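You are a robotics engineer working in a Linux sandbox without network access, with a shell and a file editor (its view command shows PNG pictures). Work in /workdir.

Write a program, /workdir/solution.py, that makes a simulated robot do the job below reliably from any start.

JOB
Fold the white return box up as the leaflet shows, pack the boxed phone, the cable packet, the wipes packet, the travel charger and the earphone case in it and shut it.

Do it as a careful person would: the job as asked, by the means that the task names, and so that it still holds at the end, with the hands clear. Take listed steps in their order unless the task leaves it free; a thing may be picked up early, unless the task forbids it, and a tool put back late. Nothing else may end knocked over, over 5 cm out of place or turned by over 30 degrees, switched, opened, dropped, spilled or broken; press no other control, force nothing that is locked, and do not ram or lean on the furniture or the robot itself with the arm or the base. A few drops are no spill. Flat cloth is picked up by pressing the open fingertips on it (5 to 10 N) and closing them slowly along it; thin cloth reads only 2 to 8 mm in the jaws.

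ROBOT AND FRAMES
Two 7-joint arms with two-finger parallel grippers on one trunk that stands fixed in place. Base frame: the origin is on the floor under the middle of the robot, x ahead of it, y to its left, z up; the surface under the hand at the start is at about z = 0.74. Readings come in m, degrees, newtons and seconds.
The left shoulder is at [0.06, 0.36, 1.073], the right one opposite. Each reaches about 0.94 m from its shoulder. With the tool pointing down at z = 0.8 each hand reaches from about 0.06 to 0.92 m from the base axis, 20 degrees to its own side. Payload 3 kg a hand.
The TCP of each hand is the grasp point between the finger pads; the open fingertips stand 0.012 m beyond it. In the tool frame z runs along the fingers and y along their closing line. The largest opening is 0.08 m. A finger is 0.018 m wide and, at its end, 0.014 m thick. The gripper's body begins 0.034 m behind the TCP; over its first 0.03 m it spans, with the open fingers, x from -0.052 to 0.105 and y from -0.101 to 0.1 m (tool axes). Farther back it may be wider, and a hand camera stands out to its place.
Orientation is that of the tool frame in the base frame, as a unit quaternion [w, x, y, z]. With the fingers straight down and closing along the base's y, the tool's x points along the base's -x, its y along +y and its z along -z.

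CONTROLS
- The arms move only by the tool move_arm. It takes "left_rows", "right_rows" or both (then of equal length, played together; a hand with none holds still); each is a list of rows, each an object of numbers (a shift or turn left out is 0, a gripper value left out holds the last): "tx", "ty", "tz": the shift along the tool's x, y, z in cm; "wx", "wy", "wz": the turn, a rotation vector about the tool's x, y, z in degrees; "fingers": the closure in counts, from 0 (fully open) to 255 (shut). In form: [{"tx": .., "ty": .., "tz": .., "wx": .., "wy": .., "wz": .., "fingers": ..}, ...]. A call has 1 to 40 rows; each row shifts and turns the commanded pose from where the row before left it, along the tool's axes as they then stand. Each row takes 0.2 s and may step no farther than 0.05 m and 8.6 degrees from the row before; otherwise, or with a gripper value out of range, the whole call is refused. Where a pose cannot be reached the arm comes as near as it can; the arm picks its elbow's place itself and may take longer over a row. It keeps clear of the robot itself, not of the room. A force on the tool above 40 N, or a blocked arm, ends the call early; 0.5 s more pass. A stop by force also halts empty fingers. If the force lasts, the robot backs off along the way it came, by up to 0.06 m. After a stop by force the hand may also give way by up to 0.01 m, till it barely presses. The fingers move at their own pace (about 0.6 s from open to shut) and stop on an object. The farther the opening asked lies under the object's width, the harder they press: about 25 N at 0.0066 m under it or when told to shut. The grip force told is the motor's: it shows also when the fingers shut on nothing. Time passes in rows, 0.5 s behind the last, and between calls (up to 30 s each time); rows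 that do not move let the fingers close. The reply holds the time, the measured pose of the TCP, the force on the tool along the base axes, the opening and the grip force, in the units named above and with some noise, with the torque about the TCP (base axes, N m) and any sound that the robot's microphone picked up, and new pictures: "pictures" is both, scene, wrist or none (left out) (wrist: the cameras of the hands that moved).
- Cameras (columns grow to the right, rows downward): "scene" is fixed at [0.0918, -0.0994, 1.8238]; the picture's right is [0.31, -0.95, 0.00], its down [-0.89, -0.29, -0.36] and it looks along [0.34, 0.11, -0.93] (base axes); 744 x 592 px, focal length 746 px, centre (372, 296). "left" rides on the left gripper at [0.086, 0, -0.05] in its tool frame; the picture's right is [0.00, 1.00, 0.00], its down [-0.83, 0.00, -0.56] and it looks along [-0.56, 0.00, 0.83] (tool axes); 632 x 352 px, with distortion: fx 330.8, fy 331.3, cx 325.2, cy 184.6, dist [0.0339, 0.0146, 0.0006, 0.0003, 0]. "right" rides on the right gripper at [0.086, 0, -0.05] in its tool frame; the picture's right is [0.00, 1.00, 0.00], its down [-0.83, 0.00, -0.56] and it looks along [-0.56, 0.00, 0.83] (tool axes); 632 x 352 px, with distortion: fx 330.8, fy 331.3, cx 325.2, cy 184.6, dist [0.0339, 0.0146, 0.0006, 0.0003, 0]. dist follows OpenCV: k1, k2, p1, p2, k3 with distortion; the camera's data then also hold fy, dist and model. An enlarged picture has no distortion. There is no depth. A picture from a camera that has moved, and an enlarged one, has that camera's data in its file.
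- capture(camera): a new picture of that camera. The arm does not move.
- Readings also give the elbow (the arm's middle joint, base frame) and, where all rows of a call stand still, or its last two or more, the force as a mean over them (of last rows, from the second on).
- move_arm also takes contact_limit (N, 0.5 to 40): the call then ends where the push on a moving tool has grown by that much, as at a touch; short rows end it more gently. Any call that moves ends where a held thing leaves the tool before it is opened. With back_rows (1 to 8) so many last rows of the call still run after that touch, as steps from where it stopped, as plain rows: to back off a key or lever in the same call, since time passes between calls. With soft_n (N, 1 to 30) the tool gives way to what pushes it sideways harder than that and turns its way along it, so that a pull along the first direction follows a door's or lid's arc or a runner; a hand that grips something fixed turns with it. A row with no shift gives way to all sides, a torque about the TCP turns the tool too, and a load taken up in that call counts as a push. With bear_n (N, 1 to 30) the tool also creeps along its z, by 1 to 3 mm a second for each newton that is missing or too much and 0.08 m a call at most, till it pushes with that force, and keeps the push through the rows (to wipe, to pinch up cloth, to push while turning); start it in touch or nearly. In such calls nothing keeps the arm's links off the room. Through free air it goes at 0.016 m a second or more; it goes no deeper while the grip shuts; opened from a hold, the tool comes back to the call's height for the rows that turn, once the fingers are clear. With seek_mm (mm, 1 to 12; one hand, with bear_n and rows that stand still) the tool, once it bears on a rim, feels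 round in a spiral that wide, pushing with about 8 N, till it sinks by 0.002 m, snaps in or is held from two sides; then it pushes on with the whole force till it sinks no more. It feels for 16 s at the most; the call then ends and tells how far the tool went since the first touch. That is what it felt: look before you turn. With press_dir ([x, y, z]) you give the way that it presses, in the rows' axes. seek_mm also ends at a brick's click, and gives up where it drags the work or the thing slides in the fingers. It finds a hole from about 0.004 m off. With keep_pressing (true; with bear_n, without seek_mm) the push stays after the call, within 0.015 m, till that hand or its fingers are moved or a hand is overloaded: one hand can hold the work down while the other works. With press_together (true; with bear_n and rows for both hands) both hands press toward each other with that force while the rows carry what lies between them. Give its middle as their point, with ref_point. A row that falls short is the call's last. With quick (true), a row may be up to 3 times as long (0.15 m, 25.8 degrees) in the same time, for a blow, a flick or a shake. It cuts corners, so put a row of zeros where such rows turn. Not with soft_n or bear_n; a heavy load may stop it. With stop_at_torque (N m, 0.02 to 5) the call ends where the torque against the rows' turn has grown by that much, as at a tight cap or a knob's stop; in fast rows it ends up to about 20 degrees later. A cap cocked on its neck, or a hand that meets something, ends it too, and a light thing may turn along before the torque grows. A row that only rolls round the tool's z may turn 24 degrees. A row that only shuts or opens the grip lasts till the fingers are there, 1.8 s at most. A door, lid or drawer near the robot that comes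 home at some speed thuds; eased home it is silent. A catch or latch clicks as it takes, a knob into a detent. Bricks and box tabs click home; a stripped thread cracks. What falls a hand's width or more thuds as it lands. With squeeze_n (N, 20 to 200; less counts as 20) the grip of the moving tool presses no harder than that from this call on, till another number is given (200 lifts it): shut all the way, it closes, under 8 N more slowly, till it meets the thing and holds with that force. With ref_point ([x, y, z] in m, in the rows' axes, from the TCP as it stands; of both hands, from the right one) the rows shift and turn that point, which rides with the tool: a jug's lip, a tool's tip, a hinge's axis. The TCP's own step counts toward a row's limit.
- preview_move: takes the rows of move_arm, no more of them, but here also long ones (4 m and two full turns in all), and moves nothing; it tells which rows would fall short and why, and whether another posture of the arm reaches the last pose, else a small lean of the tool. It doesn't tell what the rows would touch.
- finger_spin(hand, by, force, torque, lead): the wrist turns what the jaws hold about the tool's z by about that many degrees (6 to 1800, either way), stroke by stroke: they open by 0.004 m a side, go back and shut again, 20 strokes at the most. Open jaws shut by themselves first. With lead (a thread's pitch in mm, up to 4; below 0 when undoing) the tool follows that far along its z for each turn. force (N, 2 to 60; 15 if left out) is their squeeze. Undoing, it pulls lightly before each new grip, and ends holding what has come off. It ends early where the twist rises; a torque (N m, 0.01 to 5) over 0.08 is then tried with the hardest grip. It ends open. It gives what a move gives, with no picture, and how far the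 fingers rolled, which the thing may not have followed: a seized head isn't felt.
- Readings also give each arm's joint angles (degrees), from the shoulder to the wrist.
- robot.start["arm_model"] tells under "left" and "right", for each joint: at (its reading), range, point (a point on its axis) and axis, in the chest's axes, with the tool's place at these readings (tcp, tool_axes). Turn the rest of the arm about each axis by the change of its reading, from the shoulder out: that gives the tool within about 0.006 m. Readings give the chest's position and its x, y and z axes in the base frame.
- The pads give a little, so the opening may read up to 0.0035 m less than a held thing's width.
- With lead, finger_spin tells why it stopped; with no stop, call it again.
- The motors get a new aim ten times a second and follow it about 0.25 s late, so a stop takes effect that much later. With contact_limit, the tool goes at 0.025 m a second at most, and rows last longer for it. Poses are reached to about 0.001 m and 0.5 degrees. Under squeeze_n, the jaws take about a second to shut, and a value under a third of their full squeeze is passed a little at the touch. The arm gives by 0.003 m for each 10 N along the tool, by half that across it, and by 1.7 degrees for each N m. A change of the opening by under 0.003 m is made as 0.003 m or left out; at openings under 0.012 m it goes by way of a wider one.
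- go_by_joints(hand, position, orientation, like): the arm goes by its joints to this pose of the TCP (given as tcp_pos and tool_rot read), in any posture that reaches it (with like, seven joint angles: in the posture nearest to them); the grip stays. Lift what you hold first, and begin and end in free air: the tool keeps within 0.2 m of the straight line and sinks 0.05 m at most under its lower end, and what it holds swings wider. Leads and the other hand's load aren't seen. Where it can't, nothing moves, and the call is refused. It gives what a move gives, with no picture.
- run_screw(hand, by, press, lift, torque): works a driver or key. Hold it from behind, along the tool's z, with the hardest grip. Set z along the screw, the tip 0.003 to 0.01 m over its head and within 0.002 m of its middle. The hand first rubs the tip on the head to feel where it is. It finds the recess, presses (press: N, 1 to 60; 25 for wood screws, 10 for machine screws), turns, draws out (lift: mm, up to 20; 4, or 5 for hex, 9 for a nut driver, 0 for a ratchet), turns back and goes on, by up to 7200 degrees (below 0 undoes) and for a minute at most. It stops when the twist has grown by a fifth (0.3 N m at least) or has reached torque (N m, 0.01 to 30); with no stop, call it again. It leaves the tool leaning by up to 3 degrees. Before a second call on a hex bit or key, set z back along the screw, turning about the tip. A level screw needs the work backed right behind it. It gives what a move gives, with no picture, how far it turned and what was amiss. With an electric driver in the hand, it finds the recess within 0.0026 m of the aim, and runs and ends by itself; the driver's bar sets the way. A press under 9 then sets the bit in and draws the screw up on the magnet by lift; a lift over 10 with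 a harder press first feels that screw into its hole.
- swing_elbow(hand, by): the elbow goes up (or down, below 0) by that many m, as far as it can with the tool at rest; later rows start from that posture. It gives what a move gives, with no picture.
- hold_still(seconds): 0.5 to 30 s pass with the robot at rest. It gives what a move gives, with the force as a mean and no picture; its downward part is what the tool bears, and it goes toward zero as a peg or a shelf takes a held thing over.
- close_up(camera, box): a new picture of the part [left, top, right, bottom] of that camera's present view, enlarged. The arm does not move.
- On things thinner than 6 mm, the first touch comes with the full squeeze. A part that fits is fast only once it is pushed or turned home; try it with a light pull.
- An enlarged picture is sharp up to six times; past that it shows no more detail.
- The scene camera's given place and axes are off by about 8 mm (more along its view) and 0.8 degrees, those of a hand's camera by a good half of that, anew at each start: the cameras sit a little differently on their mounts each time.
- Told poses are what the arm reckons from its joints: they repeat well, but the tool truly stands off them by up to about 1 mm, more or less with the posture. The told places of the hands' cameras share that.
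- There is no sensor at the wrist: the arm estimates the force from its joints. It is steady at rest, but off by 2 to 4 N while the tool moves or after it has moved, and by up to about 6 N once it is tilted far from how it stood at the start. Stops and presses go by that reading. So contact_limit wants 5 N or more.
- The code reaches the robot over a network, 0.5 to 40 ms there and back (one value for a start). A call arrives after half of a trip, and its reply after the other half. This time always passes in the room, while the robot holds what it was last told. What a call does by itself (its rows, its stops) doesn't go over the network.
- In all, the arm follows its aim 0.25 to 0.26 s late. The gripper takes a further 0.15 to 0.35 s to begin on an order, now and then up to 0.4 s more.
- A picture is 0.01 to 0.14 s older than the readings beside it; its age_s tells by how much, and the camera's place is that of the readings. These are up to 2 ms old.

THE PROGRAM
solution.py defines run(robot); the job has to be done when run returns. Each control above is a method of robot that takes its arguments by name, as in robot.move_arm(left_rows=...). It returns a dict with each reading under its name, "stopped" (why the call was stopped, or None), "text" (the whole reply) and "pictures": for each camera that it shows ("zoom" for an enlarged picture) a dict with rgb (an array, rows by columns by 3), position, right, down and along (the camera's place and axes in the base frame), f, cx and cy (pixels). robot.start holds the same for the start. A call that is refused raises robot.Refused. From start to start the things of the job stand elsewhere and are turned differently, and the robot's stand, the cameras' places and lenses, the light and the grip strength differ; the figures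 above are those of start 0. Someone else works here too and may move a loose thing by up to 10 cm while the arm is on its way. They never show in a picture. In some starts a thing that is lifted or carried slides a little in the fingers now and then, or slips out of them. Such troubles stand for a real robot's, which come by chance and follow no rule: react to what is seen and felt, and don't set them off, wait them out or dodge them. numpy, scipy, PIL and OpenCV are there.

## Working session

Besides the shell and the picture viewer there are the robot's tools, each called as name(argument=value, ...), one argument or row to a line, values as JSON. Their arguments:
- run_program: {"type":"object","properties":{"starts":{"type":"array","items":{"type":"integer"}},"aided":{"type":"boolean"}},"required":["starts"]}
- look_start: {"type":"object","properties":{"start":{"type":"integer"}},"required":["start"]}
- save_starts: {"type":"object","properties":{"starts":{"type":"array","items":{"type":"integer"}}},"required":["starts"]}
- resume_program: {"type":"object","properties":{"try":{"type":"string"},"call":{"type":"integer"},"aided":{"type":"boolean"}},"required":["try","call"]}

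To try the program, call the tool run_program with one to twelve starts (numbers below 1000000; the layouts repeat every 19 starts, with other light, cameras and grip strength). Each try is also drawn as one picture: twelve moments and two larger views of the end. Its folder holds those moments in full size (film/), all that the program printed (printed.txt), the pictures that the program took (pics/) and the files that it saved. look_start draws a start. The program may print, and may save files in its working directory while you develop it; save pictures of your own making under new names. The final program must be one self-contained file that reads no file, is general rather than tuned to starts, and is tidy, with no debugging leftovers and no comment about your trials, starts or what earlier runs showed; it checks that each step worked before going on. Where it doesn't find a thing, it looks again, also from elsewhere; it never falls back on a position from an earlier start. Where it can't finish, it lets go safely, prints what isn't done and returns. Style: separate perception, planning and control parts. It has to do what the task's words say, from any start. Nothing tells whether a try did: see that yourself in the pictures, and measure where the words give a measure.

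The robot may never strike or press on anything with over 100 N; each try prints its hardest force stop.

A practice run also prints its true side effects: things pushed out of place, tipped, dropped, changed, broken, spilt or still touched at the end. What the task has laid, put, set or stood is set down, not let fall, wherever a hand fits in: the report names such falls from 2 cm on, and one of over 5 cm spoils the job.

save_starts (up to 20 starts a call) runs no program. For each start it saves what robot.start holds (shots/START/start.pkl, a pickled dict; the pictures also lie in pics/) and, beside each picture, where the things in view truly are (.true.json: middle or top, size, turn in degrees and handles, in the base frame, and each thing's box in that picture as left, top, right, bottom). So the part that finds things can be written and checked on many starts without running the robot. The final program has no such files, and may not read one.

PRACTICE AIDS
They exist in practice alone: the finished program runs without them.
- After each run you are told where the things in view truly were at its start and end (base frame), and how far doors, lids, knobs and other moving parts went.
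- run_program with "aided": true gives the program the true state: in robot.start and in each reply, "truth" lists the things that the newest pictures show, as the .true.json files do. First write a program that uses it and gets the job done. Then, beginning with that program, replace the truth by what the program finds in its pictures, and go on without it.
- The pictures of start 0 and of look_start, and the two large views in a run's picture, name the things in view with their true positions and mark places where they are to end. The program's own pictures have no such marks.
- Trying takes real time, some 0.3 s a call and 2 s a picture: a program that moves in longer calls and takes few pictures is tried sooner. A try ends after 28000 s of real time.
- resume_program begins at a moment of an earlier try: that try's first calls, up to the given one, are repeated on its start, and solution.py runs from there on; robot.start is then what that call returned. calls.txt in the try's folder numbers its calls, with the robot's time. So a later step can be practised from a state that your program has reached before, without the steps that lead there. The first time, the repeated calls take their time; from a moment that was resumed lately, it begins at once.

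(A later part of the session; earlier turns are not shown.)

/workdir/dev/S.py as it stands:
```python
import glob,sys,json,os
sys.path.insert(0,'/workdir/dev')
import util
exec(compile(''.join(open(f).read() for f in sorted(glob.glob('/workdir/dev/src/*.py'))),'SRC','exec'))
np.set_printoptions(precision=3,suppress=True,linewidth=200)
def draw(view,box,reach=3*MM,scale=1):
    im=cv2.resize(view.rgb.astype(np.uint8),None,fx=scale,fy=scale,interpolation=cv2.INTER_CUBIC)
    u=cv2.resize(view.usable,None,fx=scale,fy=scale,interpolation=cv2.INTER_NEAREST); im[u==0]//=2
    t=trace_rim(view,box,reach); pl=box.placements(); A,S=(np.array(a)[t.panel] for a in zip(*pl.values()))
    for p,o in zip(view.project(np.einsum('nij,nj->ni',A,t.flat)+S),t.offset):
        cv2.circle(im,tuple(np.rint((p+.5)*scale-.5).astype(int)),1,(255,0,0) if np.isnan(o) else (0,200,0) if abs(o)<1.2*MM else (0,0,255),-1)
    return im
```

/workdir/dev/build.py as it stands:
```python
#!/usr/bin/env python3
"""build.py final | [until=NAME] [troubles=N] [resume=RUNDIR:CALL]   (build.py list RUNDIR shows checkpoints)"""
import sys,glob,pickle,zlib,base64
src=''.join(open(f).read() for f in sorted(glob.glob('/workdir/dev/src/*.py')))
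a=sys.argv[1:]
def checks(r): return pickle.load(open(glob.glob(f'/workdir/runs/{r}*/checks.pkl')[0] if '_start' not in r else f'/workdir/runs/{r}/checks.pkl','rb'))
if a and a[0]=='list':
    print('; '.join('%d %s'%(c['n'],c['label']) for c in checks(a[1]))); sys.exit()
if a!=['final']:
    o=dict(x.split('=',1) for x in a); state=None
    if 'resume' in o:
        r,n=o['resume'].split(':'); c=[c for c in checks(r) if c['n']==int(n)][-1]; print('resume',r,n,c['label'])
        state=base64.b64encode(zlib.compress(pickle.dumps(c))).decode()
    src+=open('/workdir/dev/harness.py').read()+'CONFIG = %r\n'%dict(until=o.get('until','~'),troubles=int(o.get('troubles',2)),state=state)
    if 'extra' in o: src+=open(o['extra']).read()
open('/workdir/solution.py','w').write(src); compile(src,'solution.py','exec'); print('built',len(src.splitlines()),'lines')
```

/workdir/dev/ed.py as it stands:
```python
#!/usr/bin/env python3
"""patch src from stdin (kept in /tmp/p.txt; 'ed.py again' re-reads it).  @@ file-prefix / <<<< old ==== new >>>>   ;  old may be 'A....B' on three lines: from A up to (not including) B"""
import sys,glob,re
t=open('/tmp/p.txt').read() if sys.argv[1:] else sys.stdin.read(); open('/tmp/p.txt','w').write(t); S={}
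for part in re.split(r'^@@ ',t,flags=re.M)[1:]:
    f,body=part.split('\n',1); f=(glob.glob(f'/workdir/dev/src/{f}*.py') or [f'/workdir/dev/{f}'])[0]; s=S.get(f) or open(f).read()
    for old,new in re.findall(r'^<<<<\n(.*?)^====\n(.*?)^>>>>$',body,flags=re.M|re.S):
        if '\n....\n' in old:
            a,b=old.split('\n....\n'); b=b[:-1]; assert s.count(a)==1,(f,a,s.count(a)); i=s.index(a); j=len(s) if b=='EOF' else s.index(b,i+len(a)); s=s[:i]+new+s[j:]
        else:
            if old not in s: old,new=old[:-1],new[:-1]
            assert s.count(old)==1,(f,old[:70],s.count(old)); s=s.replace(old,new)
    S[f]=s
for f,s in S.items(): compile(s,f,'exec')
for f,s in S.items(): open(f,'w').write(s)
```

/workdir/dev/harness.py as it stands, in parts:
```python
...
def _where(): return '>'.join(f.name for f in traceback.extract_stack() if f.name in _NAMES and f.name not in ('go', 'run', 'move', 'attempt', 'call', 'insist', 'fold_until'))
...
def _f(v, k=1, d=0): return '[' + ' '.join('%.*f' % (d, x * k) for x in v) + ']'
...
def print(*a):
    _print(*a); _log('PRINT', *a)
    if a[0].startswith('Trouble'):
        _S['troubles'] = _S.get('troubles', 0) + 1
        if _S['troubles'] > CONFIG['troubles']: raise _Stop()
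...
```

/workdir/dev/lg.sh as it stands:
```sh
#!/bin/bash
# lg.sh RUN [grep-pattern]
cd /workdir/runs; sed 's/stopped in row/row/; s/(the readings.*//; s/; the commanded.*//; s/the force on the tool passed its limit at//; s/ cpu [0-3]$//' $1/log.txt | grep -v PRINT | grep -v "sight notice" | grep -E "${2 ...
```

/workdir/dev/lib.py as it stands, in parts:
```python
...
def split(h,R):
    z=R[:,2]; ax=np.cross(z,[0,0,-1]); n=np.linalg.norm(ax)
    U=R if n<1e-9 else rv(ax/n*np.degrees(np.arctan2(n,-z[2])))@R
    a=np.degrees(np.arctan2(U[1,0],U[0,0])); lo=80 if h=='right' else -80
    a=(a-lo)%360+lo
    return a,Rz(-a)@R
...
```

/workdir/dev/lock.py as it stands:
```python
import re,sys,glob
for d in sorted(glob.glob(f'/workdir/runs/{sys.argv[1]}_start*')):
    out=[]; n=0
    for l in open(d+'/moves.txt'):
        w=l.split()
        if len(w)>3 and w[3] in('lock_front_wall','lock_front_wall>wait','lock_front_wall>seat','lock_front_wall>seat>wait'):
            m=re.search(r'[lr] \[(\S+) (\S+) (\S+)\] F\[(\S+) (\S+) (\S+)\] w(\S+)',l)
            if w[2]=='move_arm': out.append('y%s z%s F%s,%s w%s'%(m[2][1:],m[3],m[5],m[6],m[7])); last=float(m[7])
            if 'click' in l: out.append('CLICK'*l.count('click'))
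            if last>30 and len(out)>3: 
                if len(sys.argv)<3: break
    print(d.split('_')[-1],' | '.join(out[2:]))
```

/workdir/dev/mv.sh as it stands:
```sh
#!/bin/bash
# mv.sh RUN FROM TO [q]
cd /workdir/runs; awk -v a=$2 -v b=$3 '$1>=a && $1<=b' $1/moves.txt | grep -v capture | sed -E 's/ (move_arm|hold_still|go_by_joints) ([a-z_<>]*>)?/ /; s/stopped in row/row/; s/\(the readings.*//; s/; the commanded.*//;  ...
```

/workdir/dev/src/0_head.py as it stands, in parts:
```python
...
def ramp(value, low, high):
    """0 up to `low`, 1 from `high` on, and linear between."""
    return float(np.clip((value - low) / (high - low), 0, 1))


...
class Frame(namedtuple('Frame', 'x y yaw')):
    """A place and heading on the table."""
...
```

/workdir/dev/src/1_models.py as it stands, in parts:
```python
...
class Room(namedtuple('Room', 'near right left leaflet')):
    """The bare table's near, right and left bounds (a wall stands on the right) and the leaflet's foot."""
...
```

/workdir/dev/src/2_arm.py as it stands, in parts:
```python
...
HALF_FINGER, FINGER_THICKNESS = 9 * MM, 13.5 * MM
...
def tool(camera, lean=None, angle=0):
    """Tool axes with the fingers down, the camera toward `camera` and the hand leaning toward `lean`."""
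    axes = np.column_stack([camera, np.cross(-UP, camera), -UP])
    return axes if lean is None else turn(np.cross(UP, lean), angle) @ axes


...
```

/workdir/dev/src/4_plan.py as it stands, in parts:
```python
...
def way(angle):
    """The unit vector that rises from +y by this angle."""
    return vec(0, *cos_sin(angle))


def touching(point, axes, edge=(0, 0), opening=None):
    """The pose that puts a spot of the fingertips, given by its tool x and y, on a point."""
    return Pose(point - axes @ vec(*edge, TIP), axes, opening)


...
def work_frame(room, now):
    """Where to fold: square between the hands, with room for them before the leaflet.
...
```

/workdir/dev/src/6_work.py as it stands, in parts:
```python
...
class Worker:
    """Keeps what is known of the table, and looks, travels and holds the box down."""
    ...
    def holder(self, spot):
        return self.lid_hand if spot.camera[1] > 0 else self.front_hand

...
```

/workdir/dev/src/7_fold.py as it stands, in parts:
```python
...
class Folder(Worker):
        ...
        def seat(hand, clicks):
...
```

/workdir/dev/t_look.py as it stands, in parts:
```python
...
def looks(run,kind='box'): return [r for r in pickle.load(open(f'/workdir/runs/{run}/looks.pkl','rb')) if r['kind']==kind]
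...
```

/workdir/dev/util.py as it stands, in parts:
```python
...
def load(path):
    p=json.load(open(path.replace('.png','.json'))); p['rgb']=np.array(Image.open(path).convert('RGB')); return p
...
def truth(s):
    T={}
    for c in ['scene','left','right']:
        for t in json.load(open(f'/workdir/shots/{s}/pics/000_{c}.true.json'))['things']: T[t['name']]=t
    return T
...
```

```bash
cd /workdir/dev; python3 ed.py <<'END'
@@ harness.py
<<<<
                        out.append('%s %s F%s w%.1f q%s' % (h[0], _f(p, 1000, 1), _f(F), r[h + '_gripper_width'] * 1000, _f(r[h + '_joint angles'])))
====
                        out.append('%s %s F%s w%.1f q%s' % (h[0], _f(p, 1000, 1), _f(F), r[h + '_gripper_width'] * 1000, _f(r[h + '_joint angles'])))
                    elif j.held and h == j.holder(j.held):
                        out.append('H%s T%s' % (_f(np.array(r[h + '_ft_force']) @ j.box.frame.axes), _f(np.array(r[h + '_ft_torque']) @ j.box.frame.axes, 1, 1)))
>>>>
@@ 4
<<<<
        below = min(0.022 - 0.009 * upright * (1 - ramp(angle, 45, 75)), point[2] - 0.009)
        return touching(point - below * way(90 - lean), tool(Y, Y, lean), (-HALF_FINGER, 0), 0.06)
====
        below = 0.013 + 0.009 * ramp(angle, 45, 75) if upright else 0.022 + 0.012 * ramp(angle, 12, 35)
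        return touching(point - min(below, point[2] - 0.009) * way(90 - lean), tool(Y, Y, lean), (-HALF_FINGER, 0), 0.06)
>>>>
<<<<
np.linspace(first + 3, top, 16)]
====
np.linspace(first + 3, top, 20)]
>>>>
END
cat > x_lift.py <<'END'
_go = Worker.go
def go(self, hand, poses, **o):
    if 'lift' in _where() and len(poses) > 14:
        for i in range(0, 9): _go(self, hand, poses[i:i + 1], **o)
        return _go(self, hand, poses[9:], **o)
    return _go(self, hand, poses, **o)
Worker.go = go
END
python3 build.py resume=054_start18:79 extra=x_lift.py until="fold the sides" troubles=1
```

```text
resume 054_start18 79 folding the side
built 2275 lines
```

resume_program(
  try="054_start18",
  call=79,
  aided=true,
)

```text
start 18: the program ran to its end; ended at 234 s after 116 calls; force stops 1, the hardest at 40 N; side effects: rb box lid is still touched; picture: runs/056_start18/film.png
truly, at the start (base frame, m): white return box middle [0.611, -0.036, 0.741], turned 168.0 degrees; boxed phone middle [0.649, 0.28, 0.748], turned -143.0 degrees; white return box inside top [0.61, -0.038, 0.743], turned 168.0 degrees; cable packet middle [0.853, 0.173, 0.75], turned -115.0 degrees; wipes packet middle [0.746, -0.388, 0.749], turned 170.0 degrees; travel charger middle [0.847, -0.157, 0.751], turned -59.0 degrees; earphone case middle [0.581, -0.445, 0.751], turned 91.0 degrees; white return box right front ear middle [0.508, 0.096, 0.741], turned to -0.0 degrees (shut 90.0, open 0.0); white return box wall top middle [0.639, 0.099, 0.741], turned to -0.0 degrees (shut 90.0, open 0.0); white return box inner wall middle [0.645, 0.128, 0.741], turned to -0.0 degrees (shut 90.0, open 0.0); white return box front wall middle [0.633, 0.07, 0.741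], turned to -0.0 degrees (shut 90.0, open 0.0); white return box right side middle [0.485, -0.009, 0.741], turned to 0.0 degrees (shut 90.0, open 0.0); white return box right lid wing middle [0.451, -0.221, 0.741], turned to 0.0 degrees (shut 90.0, open 0.0); white return box lid middle [0.566, -0.243, 0.741], turned to -0.0 degrees (shut 90.0, open 0.0); white return box lid flap middle [0.546, -0.339, 0.741], turned to 0.0 degrees (shut 90.0, open 0.0); white return box back wall middle [0.588, -0.142, 0.741], turned to -0.0 degrees (shut 90.0, open 0.0)
truly, at the end (base frame, m): white return box middle [0.61, 0.035, 0.742], turned 179.0 degrees; white return box inside top [0.61, 0.033, 0.743], turned 179.0 degrees; cable packet middle [0.853, 0.173, 0.75], turned -115.0 degrees; wipes packet middle [0.746, -0.388, 0.749], turned 170.0 degrees; travel charger middle [0.847, -0.157, 0.751], turned -59.0 degrees; earphone case middle [0.581, -0.445, 0.751], turned 91.0 degrees; white return box back wall middle [0.609, -0.073, 0.741], turned to -0.1 degrees (shut 90.0, open 0.0); white return box lid middle [0.608, -0.176, 0.741], turned to 0.1 degrees (shut 90.0, open 0.0); white return box left back ear middle [0.717, -0.074, 0.768], turned to -9.1 degrees (shut 90.0, open 0.0); white return box right back ear middle [0.498, -0.07, 0.768], turned to -16.7 degrees (shut 90.0, open 0.0); white return box left lid wing middle [0.725, -0.181, 0.742], turned to 0.2 degrees (shut 90.0, open 0.0); white return box right lid wing middle [0.49, -0.178, 0.742], turned to 0.2 degrees (shut 90.0, open 0.0); white return box lid flap middle [0.606, -0.275, 0.742], turned to 0.1 degrees (shut 90.0, open 0.0); white return box wall top middle [0.612, 0.173, 0.742], turned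 to -0.0 degrees (shut 90.0, open 0.0); white return box front wall middle [0.612, 0.143, 0.742], turned to 0.0 degrees (shut 90.0, open 0.0); white return box inner wall middle [0.612, 0.202, 0.742], turned to 0.1 degrees (shut 90.0, open 0.0)
truly, parts that move: white return box right front ear turns from 90 (shut) to 0 (open) degrees: -0 at the start, -16.6 to -0 on the way, -16.6 at the end; white return box wall top turns from 90 (shut) to 0 (open) degrees: -0 at the start, -0 to -0 on the way, -0 at the end; white return box inner wall turns from 90 (shut) to 0 (open) degrees: -0 at the start, -0 to 0.1 on the way, 0.1 at the end; white return box front wall turns from 90 (shut) to 0 (open) degrees: -0 at the start, -0.1 to 0.1 on the way, 0 at the end; white return box right side turns from 90 (shut) to 0 (open) degrees: 0 at the start, 0 to 152 on the way, 87.9 at the end; white return box right lid wing turns from 90 (shut) to 0 (open) degrees: 0 at the start, 0 to 0.2 on the way, 0.2 at the end; white return box lid turns from 90 (shut) to 0 (open) degrees: -0 at the start, -0 to 0.1 on the way, 0.1 at the end; white return box lid flap turns from 90 (shut) to 0 (open) degrees: 0 at the start, 0 to 0.1 on the way, 0.1 at the end
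Trouble folding the side: the left hand stopped: stopped in row 1 (right hand): the force on the tool passed its limit at 40 N (the readings are from after the stop); the commanded pose is now the measured one.
```

```bash
cd /workdir/dev; ./mv.sh 056_start18 80 200 | grep -v "swing\|rise" | cut -c1-120
```

```text
84 t99.9 press r [-0.2 -3.0 59.9] F[-0 1 -1] w80.0
85 t101.9 press r [-0.3 -2.9 22.9] F[-1 -1 0] w80.0
86 t102.6 press r [-0.3 -2.9 19.3] F[-1 -1 1] w80.0
87 t103.6 press r [-0.1 -2.5 17.2] F[1 1 12] w80.0
88 t104.7 press r [-0.1 -2.5 17.0] F[3 1 24] w80.0
91 t107.8 lift l [121.8 -65.2 33.9] F[-0 1 -1] w79.8 | H[3 1 24] T[0.2 -0.2 0.3]
92 t109.2 lift l [121.5 -65.2 14.1] F[0 1 6] w79.6 | H[1 2 23] T[0.2 -0.2 0.3]
93 t110.5 lift l [114.7 -64.5 13.9] F[8 -1 8] w80.0 | H[1 2 23] T[0.2 -0.3 0.3]
94 t111.2 lift l [114.5 -64.5 13.8] F[15 -2 10] w80.0 | H[0 2 23] T[0.2 -0.2 0.3]
95 t111.9 lift l [114.4 -64.5 13.8] F[19 -2 11] w80.2 | H[-0 1 23] T[0.2 -0.3 0.3]
96 t112.6 lift l [113.2 -64.8 13.8] F[16 -0 2] w80.2 | H[-1 1 22] T[0.2 -0.3 0.2]
97 t113.5 lift l [111.7 -65.4 14.5] F[1 0 -0] w79.8 | H[-1 -1 1] T[0.2 0.0 0.0] row 1 (right hand):  40 N
98 t114.2 let_go l [111.7 -65.3 14.5] F[1 1 -0] w79.8
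100 t116.2 let_go r [-2.1 -2.2 17.2] F[-1 -0 4] w80.0
108 t124.7 press r [-0.0 -2.8 60.1] F[0 0 -2] w80.0
109 t126.7 press r [-0.1 -2.8 23.4] F[0 1 -0] w80.0
110 t127.4 press r [-0.6 -2.5 19.0] F[0 0 -0] w80.0
111 t128.3 press r [-0.4 -2.6 17.4] F[3 2 10] w80.0
112 t129.4 press r [-0.4 -2.6 17.2] F[4 3 22] w80.0
115 t132.6 lift l [121.6 -65.2 33.7] F[1 0 0] w79.8 | H[5 3 25] T[0.2 -0.1 0.3]
116 t133.9 lift l [121.7 -65.5 14.3] F[-1 -1 6] w79.6 | H[3 3 24] T[0.2 -0.2 0.3]
117 t135.2 lift l [114.6 -64.6 14.0] F[9 2 6] w80.0 | H[2 3 23] T[0.2 -0.2 0.3]
118 t135.9 lift l [114.4 -64.5 13.9] F[15 -0 7] w80.0 | H[2 3 23] T[0.2 -0.2 0.3]
119 t136.6 lift l [114.4 -64.6 13.9] F[15 -0 8] w80.0 | H[2 3 23] T[0.2 -0.2 0.3]
120 t137.3 lift l [114.3 -64.6 14.1] F[13 1 0] w80.0 | H[2 3 24] T[0.2 -0.2 0.3]
121 t138.0 lift l [113.8 -65.3 16.3] F[13 1 -1] w80.0 | H[1 3 23] T[0.2 -0.2 0.2]
122 t138.8 lift l [112.9 -65.4 20.0] F[12 1 -2] w80.0 | H[-0 2 22] T[0.2 -0.2 0.2]
123 t139.5 lift l [112.3 -65.6 24.6] F[14 -3 -2] w80.0 | H[-1 2 22] T[0.2 -0.3 0.2]
124 t140.2 lift l [111.2 -65.7 31.6] F[13 -2 0] w80.0 | H[-1 2 23] T[0.2 -0.2 0.2]
125 t140.9 lift l [109.4 -65.5 37.8] F[14 -1 0] w80.0 | H[-1 2 22] T[0.2 -0.3 0.2]
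126 t141.6 lift l [107.5 -65.6 44.0] F[13 -2 3] w80.0 | H[-2 2 22] T[0.2 -0.3 0.2]
127 t142.3 lift l [104.8 -65.7 49.9] F[14 -1 5] w80.0 | H[-2 1 21] T[0.2 -0.2 0.1]
128 t145.2 lift l [120.6 -65.4 68.5] F[-1 0 -1] w79.8 | H[-2 1 22] T[0.2 -0.2 0.2]
133 t151.7 lift l [-121.8 -64.2 33.9] F[-1 1 -0] w79.8 | H[-1 1 22] T[0.2 -0.2 0.1]
134 t153.0 lift l [-121.9 -64.4 14.3] F[1 0 6] w79.4 | H[-1 1 23] T[0.2 -0.2 0.2]
135 t154.3 lift l [-114.3 -64.3 13.9] F[-3 1 3] w80.0 | H[-1 2 23] T[0.2 -0.2 0.2]
136 t155.0 lift l [-113.4 -64.9 14.1] F[-12 2 -1] w80.0 | H[1 2 23] T[0.1 -0.2 0.2]
137 t155.7 lift l [-113.0 -65.2 13.9] F[-14 1 0] w80.2 | H[2 1 23] T[0.1 -0.2 0.3]
138 t156.4 lift l [-112.4 -65.5 17.0] F[-15 -1 0] w80.2 | H[3 2 24] T[0.2 -0.1 0.3]
139 t157.2 lift l [-112.1 -65.5 20.0] F[-14 1 0] w80.2 | H[3 1 23] T[0.2 -0.2 0.3]
140 t157.9 lift l [-111.5 -65.6 24.3] F[-14 2 -1] w80.2 | H[3 2 24] T[0.2 -0.2 0.3]
141 t158.6 lift l [-110.4 -65.6 28.7] F[-14 1 -1] w80.2 | H[4 2 24] T[0.2 -0.2 0.3]
142 t159.3 lift l [-109.4 -65.9 35.3] F[-13 1 -1] w80.0 | H[3 1 24] T[0.2 -0.1 0.4]
143 t160.0 lift l [-107.8 -65.8 41.5] F[-12 1 2] w80.0 | H[3 1 23] T[0.2 -0.2 0.4]
144 t160.7 lift l [-100.8 -64.9 44.5] F[1 0 0] w79.8 | H[3 2 23] T[0.2 -0.2 0.4]
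145 t161.4 lift l [-98.7 -64.5 50.0] F[0 0 -2] w79.8 | H[3 1 24] T[0.2 -0.2 0.3]
146 t164.5 lift l [-121.2 -64.4 68.5] F[0 1 1] w79.8 | H[3 1 24] T[0.2 -0.1 0.4]
151 t170.5 lift l [-121.6 -64.3 34.4] F[-1 1 -0] w79.8 | H[2 1 23] T[0.1 -0.2 0.3]
152 t171.8 lift l [-121.8 -64.7 14.2] F[1 -0 4] w79.4 | H[2 1 23] T[0.1 -0.2 0.4]
153 t173.2 lift l [-114.1 -64.5 13.8] F[-4 -0 5] w80.0 | H[2 1 23] T[0.1 -0.2 0.4]
154 t173.9 lift l [-113.4 -64.5 14.4] F[-12 -0 3] w80.0 | H[3 1 24] T[0.2 -0.1 0.3]
155 t174.6 lift l [-113.3 -64.6 14.8] F[-15 2 3] w80.2 | H[3 1 24] T[0.2 -0.2 0.4]
156 t175.3 lift l [-112.8 -64.6 18.1] F[-15 2 3] w80.2 | H[3 1 24] T[0.1 -0.2 0.4]
157 t176.0 lift l [-112.1 -64.7 21.0] F[-14 1 0] w80.0 | H[3 1 24] T[0.1 -0.2 0.4]
158 t176.7 lift l [-110.9 -64.8 24.7] F[-13 1 1] w80.0 | H[3 1 24] T[0.1 -0.2 0.4]
159 t177.4 lift l [-109.5 -64.6 29.7] F[-13 2 3] w80.0 | H[3 1 23] T[0.1 -0.2 0.4]
160 t178.1 lift l [-107.8 -64.9 34.6] F[-12 3 0] w80.0 | H[3 1 24] T[0.1 -0.2 0.4]
161 t178.8 lift l [-106.1 -64.7 39.5] F[-9 1 1] w80.0 | H[4 1 24] T[0.2 -0.2 0.4]
162 t179.6 lift l [-102.9 -65.1 45.4] F[-7 1 0] w80.0 | H[3 1 24] T[0.1 -0.1 0.4]
163 t180.3 lift l [-100.0 -64.9 50.3] F[-6 2 0] w80.0 | H[3 1 24] T[0.1 -0.1 0.4]
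164 t183.2 lift l [-121.1 -64.9 68.0] F[-1 1 0] w79.8 | H[3 1 23] T[0.1 -0.2 0.4]
174 t191.8 press r [-0.2 159.0 59.3] F[0 -1 -0] w80.0
175 t193.8 press r [-0.1 159.4 22.2] F[1 0 -0] w80.0
176 t194.5 press r [0.0 159.5 18.3] F[0 0 0] w80.0
177 t195.4 press r [-0.3 159.4 16.4] F[4 2 12] w80.0
178 t196.5 press r [-0.3 159.4 16.1] F[6 2 28] w80.0
181 t200.6 bend l [-117.8 20.4 26.1] F[0 1 1] w79.8 | H[6 3 29] T[0.3 -0.1 0.1]
182 t203.6 bend l [-28.5 19.4 40.7] F[-8 -1 17] w80.0 | H[5 2 26] T[0.2 -0.1 0.2]
183 t210.1 wait l [-25.1 19.6 37.0] F[-2 -2 13] w80.0 | r [-0.4 159.4 16.1] F[5 2 27] w80.0
184 t211.9 bend l [-93.2 19.7 86.8] F[-0 1 1] w79.8 | H[6 3 28] T[0.3 -0.1 0.1]
189 t220.0 bend l [118.8 20.3 23.8] F[0 -0 -0] w79.8 | H[5 2 27] T[0.2 -0.1 0.1]
190 t222.9 bend l [28.0 20.5 39.8] F[19 -6 26] w80.2 | H[3 2 26] T[0.2 -0.2 0.2]
191 t229.4 wait l [23.8 20.5 34.1] F[8 -2 13] w80.0 | r [-1.0 159.1 16.2] F[4 2 27] w80.0
192 t231.1 bend l [94.1 19.1 84.9] F[1 -1 0] w79.8 | H[4 2 26] T[0.2 -0.2 0.1]
```

```bash
cd /workdir/dev; python3 lock.py 054 | cut -c1-200; ./lg.sh 054_start13 "lock|PRINT" | head -12
```

```text
start0 y76.8 z29.3 F2,2 w15.2 | y78.6 z25.3 F-1,8 w10.4 | y76.8 z28.9 F2,-0 w16.0 | y79.2 z25.2 F-3,8 w9.2 | y77.1 z28.4 F3,-0 w15.6 | y79.5 z25.2 F0,8 w8.8 | y79.5 z25.1 F-3,25 w8.8 | y79.4 z24.8 F-5
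start1 y77.0 z29.2 F2,2 w15.0 | y78.4 z25.6 F0,8 w9.7 | y78.3 z25.4 F-4,21 w9.7 | y78.3 z25.2 F-4,27 w9.7 | y78.5 z24.8 F-3,30 w9.9 | y78.4 z24.2 F-4,33 w10.0 | y78.7 z23.6 F-4,31 w10.2 | CLICKCLICK |
start12 
start13 y77.1 z29.1 F3,0 w15.0 | y77.8 z25.2 F1,8 w9.5 | y76.9 z28.2 F2,-1 w15.8 | y77.7 z25.2 F0,8 w9.5 | y77.3 z28.0 F3,-1 w15.8 | y78.3 z25.3 F-0,-1 w8.7 | y194.3 z61.5 F-1,-0 w0.0 | y70.4 z65.4 F-
start17 y77.0 z29.4 F3,1 w15.3 | y78.8 z25.3 F-1,8 w9.5 | y76.5 z29.0 F4,-2 w16.2 | y79.2 z25.1 F-1,9 w9.0 | y76.6 z28.7 F4,-1 w15.5 | y78.3 z25.4 F0,8 w10.5 | y78.4 z25.1 F-0,21 w10.5 | y78.5 z24.9 F
start18 y76.3 z29.4 F3,1 w15.4 | y78.8 z25.3 F0,8 w9.7 | y79.0 z24.6 F-3,21 w9.7 | y79.0 z24.5 F-4,24 w9.7 | y78.7 z23.5 F-4,30 w10.3 | y78.9 z22.9 F-4,31 w10.4 | CLICKCLICK | y79.1 z22.8 F1,1 w39.5
start3 y76.4 z29.8 F4,2 w15.3 | y77.1 z25.5 F5,7 w9.5 | y77.3 z28.6 F5,-1 w15.0 | y77.0 z25.6 F6,7 w9.5 | y76.5 z28.3 F4,1 w15.0 | y77.4 z25.4 F5,8 w9.5 | y77.2 z25.1 F2,20 w9.5 | y77.3 z24.9 F1,26 w9
start5 y76.2 z29.7 F3,0 w14.8 | y78.8 z24.8 F0,7 w9.4 | y76.7 z28.7 F2,0 w15.6 | y79.1 z24.6 F-1,7 w9.4 | y76.9 z28.8 F3,-1 w15.6 | y78.5 z24.9 F1,7 w10.1 | y78.5 z24.6 F-2,20 w10.1 | y78.3 z24.2 F-2,
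start6 y77.4 z29.5 F2,1 w15.3 | y79.1 z24.8 F1,7 w9.0 | y77.1 z29.3 F3,-2 w15.5 | y78.4 z25.3 F3,4 w10.7 | y77.6 z28.7 F4,-3 w16.3 | y79.1 z24.9 F2,5 w9.1 | y79.1 z24.7 F-2,19 w9.1 | y79.1 z24.6 F-3,2
start7 y76.6 z29.9 F1,3 w15.4 | y79.4 z24.9 F-1,8 w9.5 | y77.3 z29.0 F3,-2 w13.6 | y79.6 z24.7 F-1,5 w9.5 | y77.5 z28.2 F3,-0 w15.7 | y79.7 z24.9 F-0,9 w9.1 | y79.7 z24.7 F-4,21 w9.1 | y79.8 z24.6 F-2
199 t284 == roll the front wall over and lock it
223 t323 ! lock_front_wall row 5 (left hand): the held thing left the tool
246 t354 ! lock_front_wall row 23 (left hand):  48 N 
270 t386 ! lock_front_wall row 24 (left hand):  60 N 
294 t416 ! lock_front_wall row 23 (left hand):  41 N 
318 t448 ! lock_front_wall row 24 (left hand):  50 N 
```

```bash
cd /workdir/dev; cat > lock2.py <<'END'
import sys,glob,re
for run in sys.argv[1:]:
  for d in sorted(glob.glob(f'/workdir/runs/{run}_start*')):
    rows=[]
    for l in open(d+'/moves.txt'):
        if 'lock_front_wall' in l and ('move_arm' in l or 'hold_still' in l) and '>hold' not in l and 'watch' not in l and 'approach' not in l:
            m=[x for x in re.finditer(r'[lr] \[(\S+) (\S+) (\S+)\] F\[(\S+) (\S+) (\S+)\] w(\S+)',l)]
            m=min(m,key=lambda x:float(x.group(2)))
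            rows.append((l.split()[2],*map(float,m.groups()),'click' in l))
    out=[];seat=None
    for i,r in enumerate(rows):
        if r[0]=='hold_still' and r[3]<27 and seat is None and i>3: seat=[r]
        elif seat is not None and r[3]<27 and r[7]<13: seat.append(r)
        elif seat is not None:
            out.append('w%.1f>%.1f y%.1f z%.1f n%d Fy%.0f %s'%(seat[0][7],seat[-1][7],-seat[-1][2],seat[-1][3],(len(seat)+1)//2,seat[-1][5],'CLICK' if any(s[-1] for s in rows[i-len(seat)-1:i]) else '-')); seat=None
    print(d.split('/')[-1],' | '.join(out))
END
python3 lock2.py 053 054
```

```text
053_start13 w8.9>9.0 y78.0 z24.3 n10 Fy-7 -
053_start16 w9.1>9.4 y78.9 z22.7 n6 Fy-4 CLICK
053_start17 w9.2>10.1 y78.9 z23.0 n4 Fy-4 CLICK
053_start2 w9.1>9.7 y80.3 z22.5 n6 Fy-9 CLICK
053_start3 w8.8>9.2 y77.6 z24.4 n10 Fy-4 -
053_start6 w9.6>10.3 y78.5 z22.5 n6 Fy-4 CLICK
053_start7 w9.1>9.1 y79.3 z23.7 n10 Fy-9 -
053_start9 w9.2>9.5 y79.5 z22.7 n8 Fy-10 CLICK
054_start0 w8.8>9.6 y79.2 z22.7 n3 Fy-4 CLICK
054_start1 w9.7>10.2 y78.7 z23.4 n5 Fy-4 CLICK
054_start12 
054_start13 
054_start17 w10.5>11.1 y78.5 z23.9 n9 Fy-4 - | w10.5>10.5 y78.4 z24.1 n9 Fy-3 - | w9.9>10.1 y78.7 z23.0 n2 Fy-2 CLICK
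054_start18 w9.5>10.4 y78.9 z22.6 n4 Fy-3 CLICK
054_start3 w9.5>10.2 y77.2 z23.2 n4 Fy0 CLICK
054_start5 w10.1>10.5 y78.4 z23.7 n9 Fy-2 - | w10.5>10.5 y78.4 z23.7 n9 Fy-1 - | w9.4>10.1 y78.7 z22.8 n3 Fy-3 CLICK
054_start6 w9.1>9.4 y79.4 z22.7 n6 Fy-4 CLICK
054_start7 w9.1>9.1 y79.7 z23.5 n9 Fy-3 - | w9.8>10.1 y79.3 z22.4 n3 Fy-4 CLICK
```

```bash
cd /workdir/dev; ./lg.sh 054_start0 | tail -12 | cut -c1-200; python3 - <<'END'
import re
for l in open('/workdir/runs/054_start0/moves.txt'):
    for m in re.finditer(r'([lr]) \[(\S+) (\S+) (\S+)\] F\S+ \S+ \S+ w\S+ q\[([^\]]*)\]',l):
        q=list(map(float,m.group(5).split()))
        if q[3]>167: print(l.split()[0],l.split()[3].split('>')[-2:],m.group(1),m.group(2),m.group(3),m.group(4),m.group(5))
END
sed -n 1,60p fake.py
```

```text
341 t485 look hold moved 0 err[-0.9 -0.0] 0.0 inner 93/97 top 87/82
353 t508 look fold_ears moved 0 err[-1.0 -0.1] -0.0 *ear++ 90/91
365 t531 look fold_ears moved 0 err[-0.8 0.1] -0.0 *ear-+ 91/91
365 t531 == raise the back wall and the lid
391 t562 look lift moved 1 err[-1.5 -0.6] -0.2 *flap 20/20
418 t598 look raise_lid moved 0 err[-0.4 0.0] -0.2 *back 24/-0 *lid 9/9
418 t598 == fold the lid's wings and flap
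424 t604 look hold moved 2 err[-1.0 1.7] -0.2 *back 25/-0 *lid 9/9
426 t607 look hold moved 1 err[-1.2 0.7] -0.1 *back 24/24 *lid 9/9
435 t623 ! fold_lid_rims>lift row 3 (right hand): the arm was blocked (forearm on the other arm)
437 t625 ! fold_lid_rims>lift>let_go>rise row 3 (left hand): the arm was blocked (hand on something outside)
446 t639 end cpu 69 side+ 89 side- 89 front 90 top 86 inner 93 back 23 lid 7 flap 21 wing+ 1 wing- 1 ear++ 90 ear+- 90 ear-+ 90 ear-- 90
67 ['travel', 'swing'] l 180.2 -183.2 103.5 37 -8 -14 169 117 16 -148
68 ['park', 'move_thing'] l 179.9 -183.2 103.5 37 -8 -14 169 116 16 -147
93 ['place_blank', 'shift_blank'] l 189.6 -103.8 14.0 34 17 4 168 12 -5 25
94 ['place_blank', 'shift_blank'] l 111.8 -155.7 14.0 33 17 4 169 12 -6 25
95 ['place_blank', 'shift_blank'] l 111.7 -155.4 63.3 45 2 -10 172 5 6 31
96 ['travel', 'swing'] l 111.9 -155.5 63.4 45 2 -10 172 5 6 31
209 ['travel', 'swing'] l 151.0 -133.8 109.7 96 -19 -59 170 -64 37 4
233 ['travel', 'swing'] l 123.5 -129.4 109.8 46 -8 -11 170 -47 14 -10
433 ['travel', 'swing'] r 70.1 247.8 156.1 -11 -22 44 168 30 31 -42
434 ['travel', 'swing'] r 109.4 225.0 118.0 -9 -18 53 172 37 20 -82
#!/usr/bin/env python3
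"""kinematic dry run of src/*: fake.py START..."""
import sys,pickle,traceback,time
from S import *
import S as G
def caller(name):
    f=sys._getframe()
    while f:
        if f.f_code.co_name==name: return f.f_locals
        f=f.f_back
def where():
    return '>'.join(f'{f.name}' for f in traceback.extract_stack() if f.filename=='SRC' and f.name not in('go','run','move','attempt','call','<lambda>','insist','fold_until'))
def room_of(st):
    f=f'/workdir/shots/room_{st%19}.pkl'
    if os.path.exists(f): r=pickle.load(open(f,'rb')); return Room(*r[:3],Frame(*r[3]))
    V=[View(util.load(f'/workdir/shots/{st}/pics/000_{c}.png'),c,None if c=='scene' else .08) for c in('scene','left','right')]
    for v in V: v.balance(table_colour([v]))
    if st==1: return Room(.33,-.68,.454,Frame(.8,-.05,0))
    r=real_find_room(V[:1]); g=ground_grid(r.near+.03,r.near+.55,-.95,0,.004); px=V[0].project(g)
    b=cv2.morphologyEx((V[0].at(V[0].brown*V[0].usable,px)).astype(np.uint8),cv2.MORPH_OPEN,np.ones((5,5),np.uint8))
    n,l,stt,_=cv2.connectedComponentsWithStats(b); b=(b>0)&(stt[l,4]>300); ys=g[0,:,1]
    return r._replace(right=r.left-1.108)
real_find_room=find_room; RP=Planner.posture_for; RT=Planner.trip
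class Fake:
    class Refused(Exception): pass
    def __init__(s,st):
        S0=pickle.load(open(f'/workdir/shots/{st}/start.pkl','rb')); s.T=util.truth(st); s.room=room_of(st); s.st=st
        s.P={h:Posture(h,S0[h+'_joint angles']) for h in HANDS}
        s.cmd={h:Pose(vec(*S0[h+'_tcp_pos']),np.diag([-1.,1,-1]),.08) for h in HANDS}; s.t=0; s.n=0; s.pics=0; s.start=s.reply(); s.said=set(); s.job=None
    def reply(s):
        r={'t':s.t,'stopped':None,'text':'','pictures':{h:None for h in HANDS}}
        for h in HANDS:
            p=s.cmd[h]; pos=p.position.copy(); pos[2]+=max(0,TABLE_Z-p.tip_corners()[:,2].min())
            r.update({h+'_tcp_pos':pos,h+'_tool_rot':np.roll(Rotation.from_matrix(p.axes).as_quat(),1),h+'_ft_force':[0,0,0],h+'_gripper_width':p.opening,h+'_joint angles':s.P[h].joints})
        return r
    def check(s,bad,hands):
        def note(k,v,lim):
            if v<lim: bad[k]=min(bad.get(k,9),round(float(v),3))
        B={h:s.P[h].balls() for h in HANDS}
        g=np.linalg.norm(B['left'][:,None]-B['right'],axis=2)-BALL_RADII[:,None]-BALL_RADII; both=np.outer(BALL_LINKS==6,BALL_LINKS==6)
        note('hands',g[both].min(),.008); note('arms',g[~both].min(),.02)
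        for h in hands:
            note(h+' play',s.P[h].play(),4); note(h+' wall',(B[h][:,1]-BALL_RADII).min()-s.room.right,.002); note(h+' leaflet',(s.room.leaflet_gap(B[h])-BALL_RADII).min(),0)
            note(h+' table',(B[h][:,2]-BALL_RADII).min()-TABLE_Z,.004)
            j=s.job
            if j and j.things:
                me=(caller('move_thing') or {}).get('name')
                for n,f in j.things.items():
                    if n!=me: note(h+' '+n,s.cmd[h].gap(THINGS[n].points(f)+UP*j.floor_under(f)),.002)
                w=s.w
                if 'travel' in w or 'move_thing' in w: 
                    g=s.cmd[h].gap(s.pts)
                    if g<-.001 and 'rise' not in w: p=min(s.pts,key=lambda p:s.cmd[h].gap(p[None])); bad[h+' box']=(round(g*1000,1),(j.box.frame.from_base(p)*1000).round(),((p-s.cmd[h].position)@s.cmd[h].axes*1000).round())
    def move_arm(s,left_rows=None,right_rows=None,**k):
        s.w=where(); s.pts=s.job.box.points() if s.job.box else None; s.n+=1; bad={}; rows={h:v for h,v in(('left',left_rows),('right',right_rows)) if v}
        assert len(set(map(len,rows.values())))==1 and all(len(v)<=40 for v in rows.values())
        for i in range(max(map(len,rows.values()))):
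            dt=.2
            for h,v in rows.items():
                r=v[i]; p=s.cmd[h]; g=lambda *k:np.array([r.get(x,0) for x in k]); t,w=g('tx','ty','tz')/100,g('wx','wy','wz')
```

```bash
cd /workdir/dev; ./mv.sh 054_start0 428 438 q | cut -c1-200; sed -n 60,140p fake.py; cat all.sh; python3 - <<'END'
import sys; sys.argv=['x']
from S import *
import pickle,os
for st in range(19):
    f=f'/workdir/shots/room_{st}.pkl'
    if os.path.exists(f):
        r=pickle.load(open(f,'rb')); room=Room(*r[:3],Frame(*r[3]))
        T=util.truth(st)
        print(st,np.round(r[:3],3),np.round(r[3],3),[round(work_frame(room,Frame(0,0,y)).x,3) for y in(0,180)])
END
```

```text
428 t613.3 press l [0.2 161.8 23.2] F[2 1 2] w79.6 q[19 46 29 120 -21 2 -32]
429 t614.0 press l [0.4 162.0 19.8] F[1 1 3] w79.2 q[19 47 29 120 -21 2 -32]
430 t615.0 press l [0.5 162.3 17.9] F[4 -2 15] w79.2 q[19 47 28 120 -21 2 -32]
431 t616.1 press l [0.5 162.2 17.7] F[6 -3 28] w79.2 q[19 47 28 120 -21 1 -32]
433 t618.2 swing r [70.1 247.8 156.1] F[1 -1 1] w80.0 q[-11 -22 44 168 30 31 -42]
434 t619.9 swing r [109.4 225.0 118.0] F[0 -0 0] w80.0 q[-9 -18 53 172 37 20 -82]
435 t623.0 lift r [108.9 225.7 39.5] F[1 0 0] w80.0 q[-41 -74 108 163 104 67 -114] row 3 (right hand): the arm was blocked (forearm on the other arm)
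436 t623.8 let_go l [-1.4 161.1 18.1] F[2 -2 6] w79.2 q[19 47 29 120 -21 2 -32]
437 t625.0 rise l [-0.5 162.4 19.0] F[2 2 1] w79.6 q[18 48 29 119 -29 2 -26] row 3 (left hand): the arm was blocked (hand on something outside)
438 t625.7 let_go l [-1.0 162.0 19.4] F[1 -0 1] w79.6 q[17 48 30 119 -29 2 -26]
                r=v[i]; p=s.cmd[h]; g=lambda *k:np.array([r.get(x,0) for x in k]); t,w=g('tx','ty','tz')/100,g('wx','wy','wz')
                assert np.linalg.norm(t)<=.05 and np.linalg.norm(w)<=8.6,(t,w,where())
                o=.08*(1-r['fingers']/255) if 'fingers' in r else p.opening
                if caller('take') and o==0: o=caller('take')['grip'].width
                s.cmd[h]=Pose(p.position+p.axes@t,p.axes@from_rotvec(w),o)
                if 'contact_limit' in k: dt=max(dt,np.linalg.norm(t)/.025)
                P=s.P[h].toward(s.cmd[h])
                if P is None: bad[h+' no ik']=s.cmd[h].position.round(3)
                else: s.P[h]=P
            s.check(bad,rows); s.t+=dt
        s.t+=.5; s.say(bad); return s.reply()
    def say(s,bad):
        if bad: print('  ',s.n,where(),bad)
        if os.environ.get('Q') and s.n in range(*eval(os.environ['Q'])): print('     ',s.n,where()[-30:],*[(s.P[h].joints.round(),np.linalg.svd(s.P[h].jacobian())[1][-1].round(3)) for h in HANDS])
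    def go_by_joints(s,hand,position,orientation,like):
        s.w=where(); s.pts=s.job.box.points() if s.job.box else None; s.n+=1; bad={}; q0=s.P[hand].joints; dev=0
        for f in np.linspace(0,1,8):
            s.P[hand]=P=Posture(hand,q0+(np.array(like)-q0)*f); s.cmd[hand]=P.pose(s.cmd[hand].opening); s.check(bad,[hand])
        dev_end=np.linalg.norm(s.cmd[hand].position-position); s.cmd[hand]=Pose(np.array(position),Rotation.from_quat(np.roll(orientation,-1)).as_matrix(),s.cmd[hand].opening)
        assert dev_end<.002,dev_end
        s.t+=2; s.say(bad); return s.reply()
    def capture(s,**k): s.n+=1; s.pics+=1; return s.reply()
    def hold_still(s,seconds): s.n+=1; s.t+=seconds; return dict(s.reply(),text='click click' if seconds==1 else '')
def why(pl,P,h,poses,other,twist=0):
    best=(9,)
    rows=interpolate(h,poses[0],poses,.02)
    for i,row in enumerate(rows):
        P=P.toward(row)
        if not P: return 'no ik',i,len(rows)
        b=P.balls(); g=np.linalg.norm(b[:,None]-other.balls(),axis=2)-BALL_RADII[:,None]-BALL_RADII-np.where(np.outer(BALL_LINKS==6,BALL_LINKS==6),.01,.024)
        k=np.unravel_index(g.argmin(),g.shape); lim=np.minimum(P.joints-JOINT_RANGES[:,0],JOINT_RANGES[:,1]-P.joints)
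        for v,n in((g.min(),'arm%d/%d'%(k[0]//6,k[1]//6)),((b[:,1]-BALL_RADII).min()-pl.room.right-.008,'wall'),((pl.room.leaflet_gap(b)-BALL_RADII).min(),'leaflet'),((P.play()-8)*.0015,'q%d'%(lim.argmin()+1)),((P.ease()-.06)*.1,'ease')):
            best=min(best,(v,n,i,len(rows),int(P.twist)))
    return best[1:]
def dry(st):
    f=Fake(st); T=f.T; B=T['white return box']
    Eyes.view=lambda s,h:s.arms.picture(h); Eyes.learn_colours=lambda s,v:None
    Eyes.find_blank=lambda s,v:Box(Frame(*B['centre'][:2],B['yaw']),{}); Eyes.calibrate=lambda s,v,b:(print('   cal views',len(v)) if len(v)<9 else 0,b)[1]
    G.find_room=lambda v:f.room
    G.locate_box=lambda v,b,r=():b; G.board_share=lambda *a:1; G.lies_at=lambda *a:True
    G.sight_thing=lambda v,n,a,h=0:Sighting(f.job.things.get(n) or Frame(*T[n]['centre'][:2],T[n]['yaw']),0,1)
    def felt(s,h):
        p=caller('press')
        if p: return vec(0,0,27 if 'before' in p else 0)
        p=caller('action')
        return p['edge'].out*(18 if 'before' in p else 0) if p and 'edge' in p else vec(0,0,0)
    Worker.felt=felt
    for n in THINGS:
        if n not in T: T[n]=[t for a in(st+19,st+38) if os.path.exists(f'/workdir/shots/{a}') for k,t in util.truth(a).items() if k==n][0] if 0 else {'centre':[.42,.3,0],'yaw':0}
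    job=f.job=Job(f); t0=time.time(); print('START',st,np.round(f.room[:3],3),np.round(f.room.leaflet,2),'box',np.round(B['centre'][:2],2),B['yaw'],'work',np.round(work_frame(f.room,Frame(*B['centre'][:2],B['yaw'])),3))
    def posture_for(s,h,*a,**k):
        r=RP(s,h,*a,**k)
        if r[1]<-.004 and sys._getframe(1).f_code.co_name=='travel': print('   tight %.0f'%(r[1]*1000),h,where()[-60:],why(s,r[0],h,*a) if r[0] else '')
        return r
    def trip(s,*a):
        r=RT(s,*a)
        if r[1]<-.002: print('   tight trip %.0f'%(r[1]*1000),a[0].hand,len(r[0]),where()[-60:])
        return r
    Planner.posture_for=posture_for; Planner.trip=trip
    real=Job.put
    def put(s,name,tr,p):
        if not tr.floor: print('   park',name,tr.grip.hand,np.round(s.things[name],2),'->',np.round(tr.target,2),'lean %.0f'%np.degrees(np.arccos(-tr.grip.pose.axes[2,2])))
        real(s,name,tr,p)
    job.put=put.__get__(job)
    G.print=lambda *a:(_ for _ in()).throw(RuntimeError(*a,where()))
    try:
        for name,step in job.steps():
            t=time.time(); step()
            if time.time()-t>12: print('   slow',name,'%.0f'%(time.time()-t))
            if name.startswith(os.environ.get('UNTIL','~')): break
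        job.withdraw()
    except (Failed,RuntimeError) as e: sys.stdout.write(' '.join(map(str,('   FAILED',name,e,[f.name for f in traceback.extract_tb(e.__context__.__traceback__)][1:] if e.__context__ else '')))+'\n')
    print('   end t=%.0f calls=%d pics=%d cpu=%.0f'%(f.t,f.n,f.pics,time.time()-t0),flush=True)
if __name__=='__main__':
    for a in sys.argv[1:]: dry(int(a))
#!/bin/bash
export OMP_NUM_THREADS=1 OPENBLAS_NUM_THREADS=1; cd /workdir/dev
python3 fake.py 0 2 3 4 5 6 7 8 9 > /tmp/fa.txt 2>&1 & python3 fake.py 1 10 11 12 13 14 15 16 17 18 > /tmp/fb.txt 2>&1; wait
cat /tmp/fa.txt /tmp/fb.txt | sed 's/np.float64//g; s/array//g; s/  */ /g' | grep -v " park " | cut -c1-150
0 [ 0.286 -0.586  0.522] [0.662 0.046 0.   ] [np.float64(0.42), np.float64(0.42)]
1 [ 0.374 -0.682  0.434] [  0.786  -0.114 -10.   ] [np.float64(0.508), np.float64(0.548)]
2 [ 0.382 -0.582  0.526] [0.838 0.034 7.   ] [np.float64(0.568), np.float64(0.568)]
3 [ 0.386 -0.582  0.53 ] [0.858 0.014 2.   ] [np.float64(0.572), np.float64(0.572)]
5 [ 0.434 -0.582  0.526] [ 0.918 -0.062  1.   ] [np.float64(0.608), np.float64(0.608)]
6 [ 0.382 -0.582  0.526] [ 0.822 -0.054 -8.   ] [np.float64(0.565), np.float64(0.568)]
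7 [ 0.39  -0.682  0.426] [ 0.842 -0.006 -5.   ] [np.float64(0.576), np.float64(0.576)]
8 [ 0.29  -0.582  0.526] [ 0.774 -0.078  0.   ] [np.float64(0.53), np.float64(0.53)]
9 [ 0.282 -0.678  0.43 ] [ 0.758 -0.154  3.   ] [np.float64(0.51), np.float64(0.51)]
10 [ 0.386 -0.582  0.526] [0.854 0.014 0.   ] [np.float64(0.572), np.float64(0.572)]
11 [ 0.438 -0.686  0.422] [ 0.882 -0.182 -3.   ] [np.float64(0.609), np.float64(0.609)]
12 [ 0.282 -0.734  0.374] [ 0.742 -0.15  -8.   ] [np.float64(0.498), np.float64(0.51)]
13 [ 0.334 -0.682  0.426] [ 0.762 -0.03  -7.   ] [np.float64(0.505), np.float64(0.514)]
16 [ 0.386 -0.634  0.474] [ 0.838 -0.034 -8.   ] [np.float64(0.572), np.float64(0.572)]
17 [ 0.386 -0.634  0.478] [ 0.774 -0.15  -5.   ] [np.float64(0.52), np.float64(0.52)]
18 [ 0.43  -0.634  0.474] [ 0.89 -0.13  0.  ] [np.float64(0.607), np.float64(0.607)]
```

```bash
cd /workdir/dev; ./lg.sh 054_start5 | sed -n '/pack the wipes/,$p' | cut -c1-160; python3 - <<'END'
import pickle,numpy as np
L=pickle.load(open(f'/workdir/runs/054_start5/looks.pkl','rb'))
last=None
for l in L:
    t=l['truth'].get('white return box')
    if t and l['n']>400:
        s=(np.round(t['centre'],3).tolist(),t['yaw'])
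        if s!=last: print(l['n'],t['n'],s)
        last=s
END
```

```text
402 t591 == pack the wipes packet
412 t607 sight sight wipes packet err[0.3 0.2] -0.5 whole 1.00 true in box [180.3 -214.9 9.0] 47.7
416 t612 put wipes packet right [0.80 -0.25 47.49] -> [0.59 -0.07 90.26] lean 0
419 t615 look move_thing moved 2 err[0.8 -0.1] -0.6 
424 t623 sight sight wipes packet err[-0.6 6.9] -0.0 whole 1.00 true in box [-20.0 -37.8 12.0] 89.6
424 t623 == pack the earphone case
430 t629 sight sight earphone case err[0.4 -1.4] -0.2 whole 1.00 true in box [53.0 -328.3 11.0] 39.6
434 t634 put earphone case right [0.67 -0.36 39.76] -> [0.55 -0.05 90.40] lean 0
437 t638 look move_thing moved 1 err[0.8 -0.6] -0.6 
442 t645 sight sight earphone case err[4.1 -0.7] -0.3 whole 1.00 true in box [-69.9 -15.0 14.0] 89.6
442 t645 == pack the travel charger
446 t650 sight sight travel charger err[0.1 -1.1] -0.3 whole 1.00 true in box [49.7 -403.7 11.0] 73.6
450 t655 put travel charger right [0.67 -0.44 73.74] -> [0.69 -0.01 90.35] lean 0
453 t660 look move_thing moved 0 err[0.9 -0.5] -0.6 
458 t667 sight sight travel charger None true in box [72.2 21.0 14.0] -89.4
458 t667 == pack the cable packet
467 t680 sight sight cable packet err[0.7 0.2] -0.5 whole 1.00 true in box [273.8 387.5 10.0] 73.6
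471 t686 put cable packet left [0.89 0.35 73.54] -> [0.66 0.39 90.00] lean 30
477 t694 sight sight cable packet err[0.9 0.0] 0.1 whole 1.00 true in box [48.1 423.1 10.0] 69.6
481 t698 sight sight cable packet err[1.0 0.3] -0.1 whole 1.00 true in box [48.1 423.1 10.0] 69.6
485 t703 put cable packet left [0.66 0.39 69.93] -> [0.66 -0.06 0.41] lean 0
488 t708 look pack>move_thing>put NOT FOUND
499 t726 sight sight cable packet err[0.9 0.8] -0.5 whole 1.00 true in box [49.1 422.1 10.0] 69.6
503 t731 put cable packet left [0.66 0.39 69.49] -> [0.66 -0.06 0.41] lean 0
506 t736 look pack>move_thing>put NOT FOUND
517 t753 sight sight cable packet err[0.5 1.1] 0.3 whole 1.00 true in box [50.1 421.1 10.0] 68.6
521 t758 put cable packet left [0.66 0.39 69.29] -> [0.66 -0.06 0.41] lean 0
524 t763 look move_thing moved 12 err[0.7 1.4] -0.4 back 24/18
529 t770 sight sight cable packet err[0.2 0.0] 1.1 whole 1.00 true in box [48.4 -25.7 13.0] -0.6
529 t770 == pack the boxed phone
534 t777 sight sight boxed phone err[0.2 0.9] -0.0 whole 1.00 true in box [27.9 461.3 8.0] -69.6
538 t782 put boxed phone left [0.54 0.42 121.96] -> [0.57 0.00 11.61] lean 0
541 t786 look move_thing moved 0 err[1.1 1.5] -0.4 back 24/18
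546 t794 sight sight boxed phone err[0.8 0.2] -0.1 whole 1.00 true in box [-23.4 43.9 11.0] 0.4
546 t794 == shut the box
555 t806 look hold moved 1 err[0.1 0.9] -0.5 *back 19/18 *lid 8/8
557 t810 look hold moved 0 err[0.4 0.9] -0.4 *back 19/18 *lid 8/8
563 t816 look hold moved 0 err[0.4 0.9] -0.4 *back 19/18 *lid 8/8
578 t845 look crease_lid moved 0 err[-0.6 0.8] -0.5 *back 34/18 *lid 17/19
595 t878 look tuck_lid moved 1 err[-0.7 2.5] -0.5 *back 91/88 *lid 92/94
601 t888 end cpu 36 side+ 90 side- 90 front 90 top 86 inner 93 back 88 lid 94 flap 86 wing+ 88 wing- 88 ear++ 90 ear+- 90 ear-+ 90 ear-- 90
402 402 ([0.614, -0.026, 0.781], 0.0)
412 412 ([0.614, -0.035, 0.741], 1.0)
477 477 ([0.602, -0.037, 0.741], 12.0)
578 578 ([0.603, -0.037, 0.741], 12.0)
595 595 ([0.603, -0.04, 0.741], 12.0)
```

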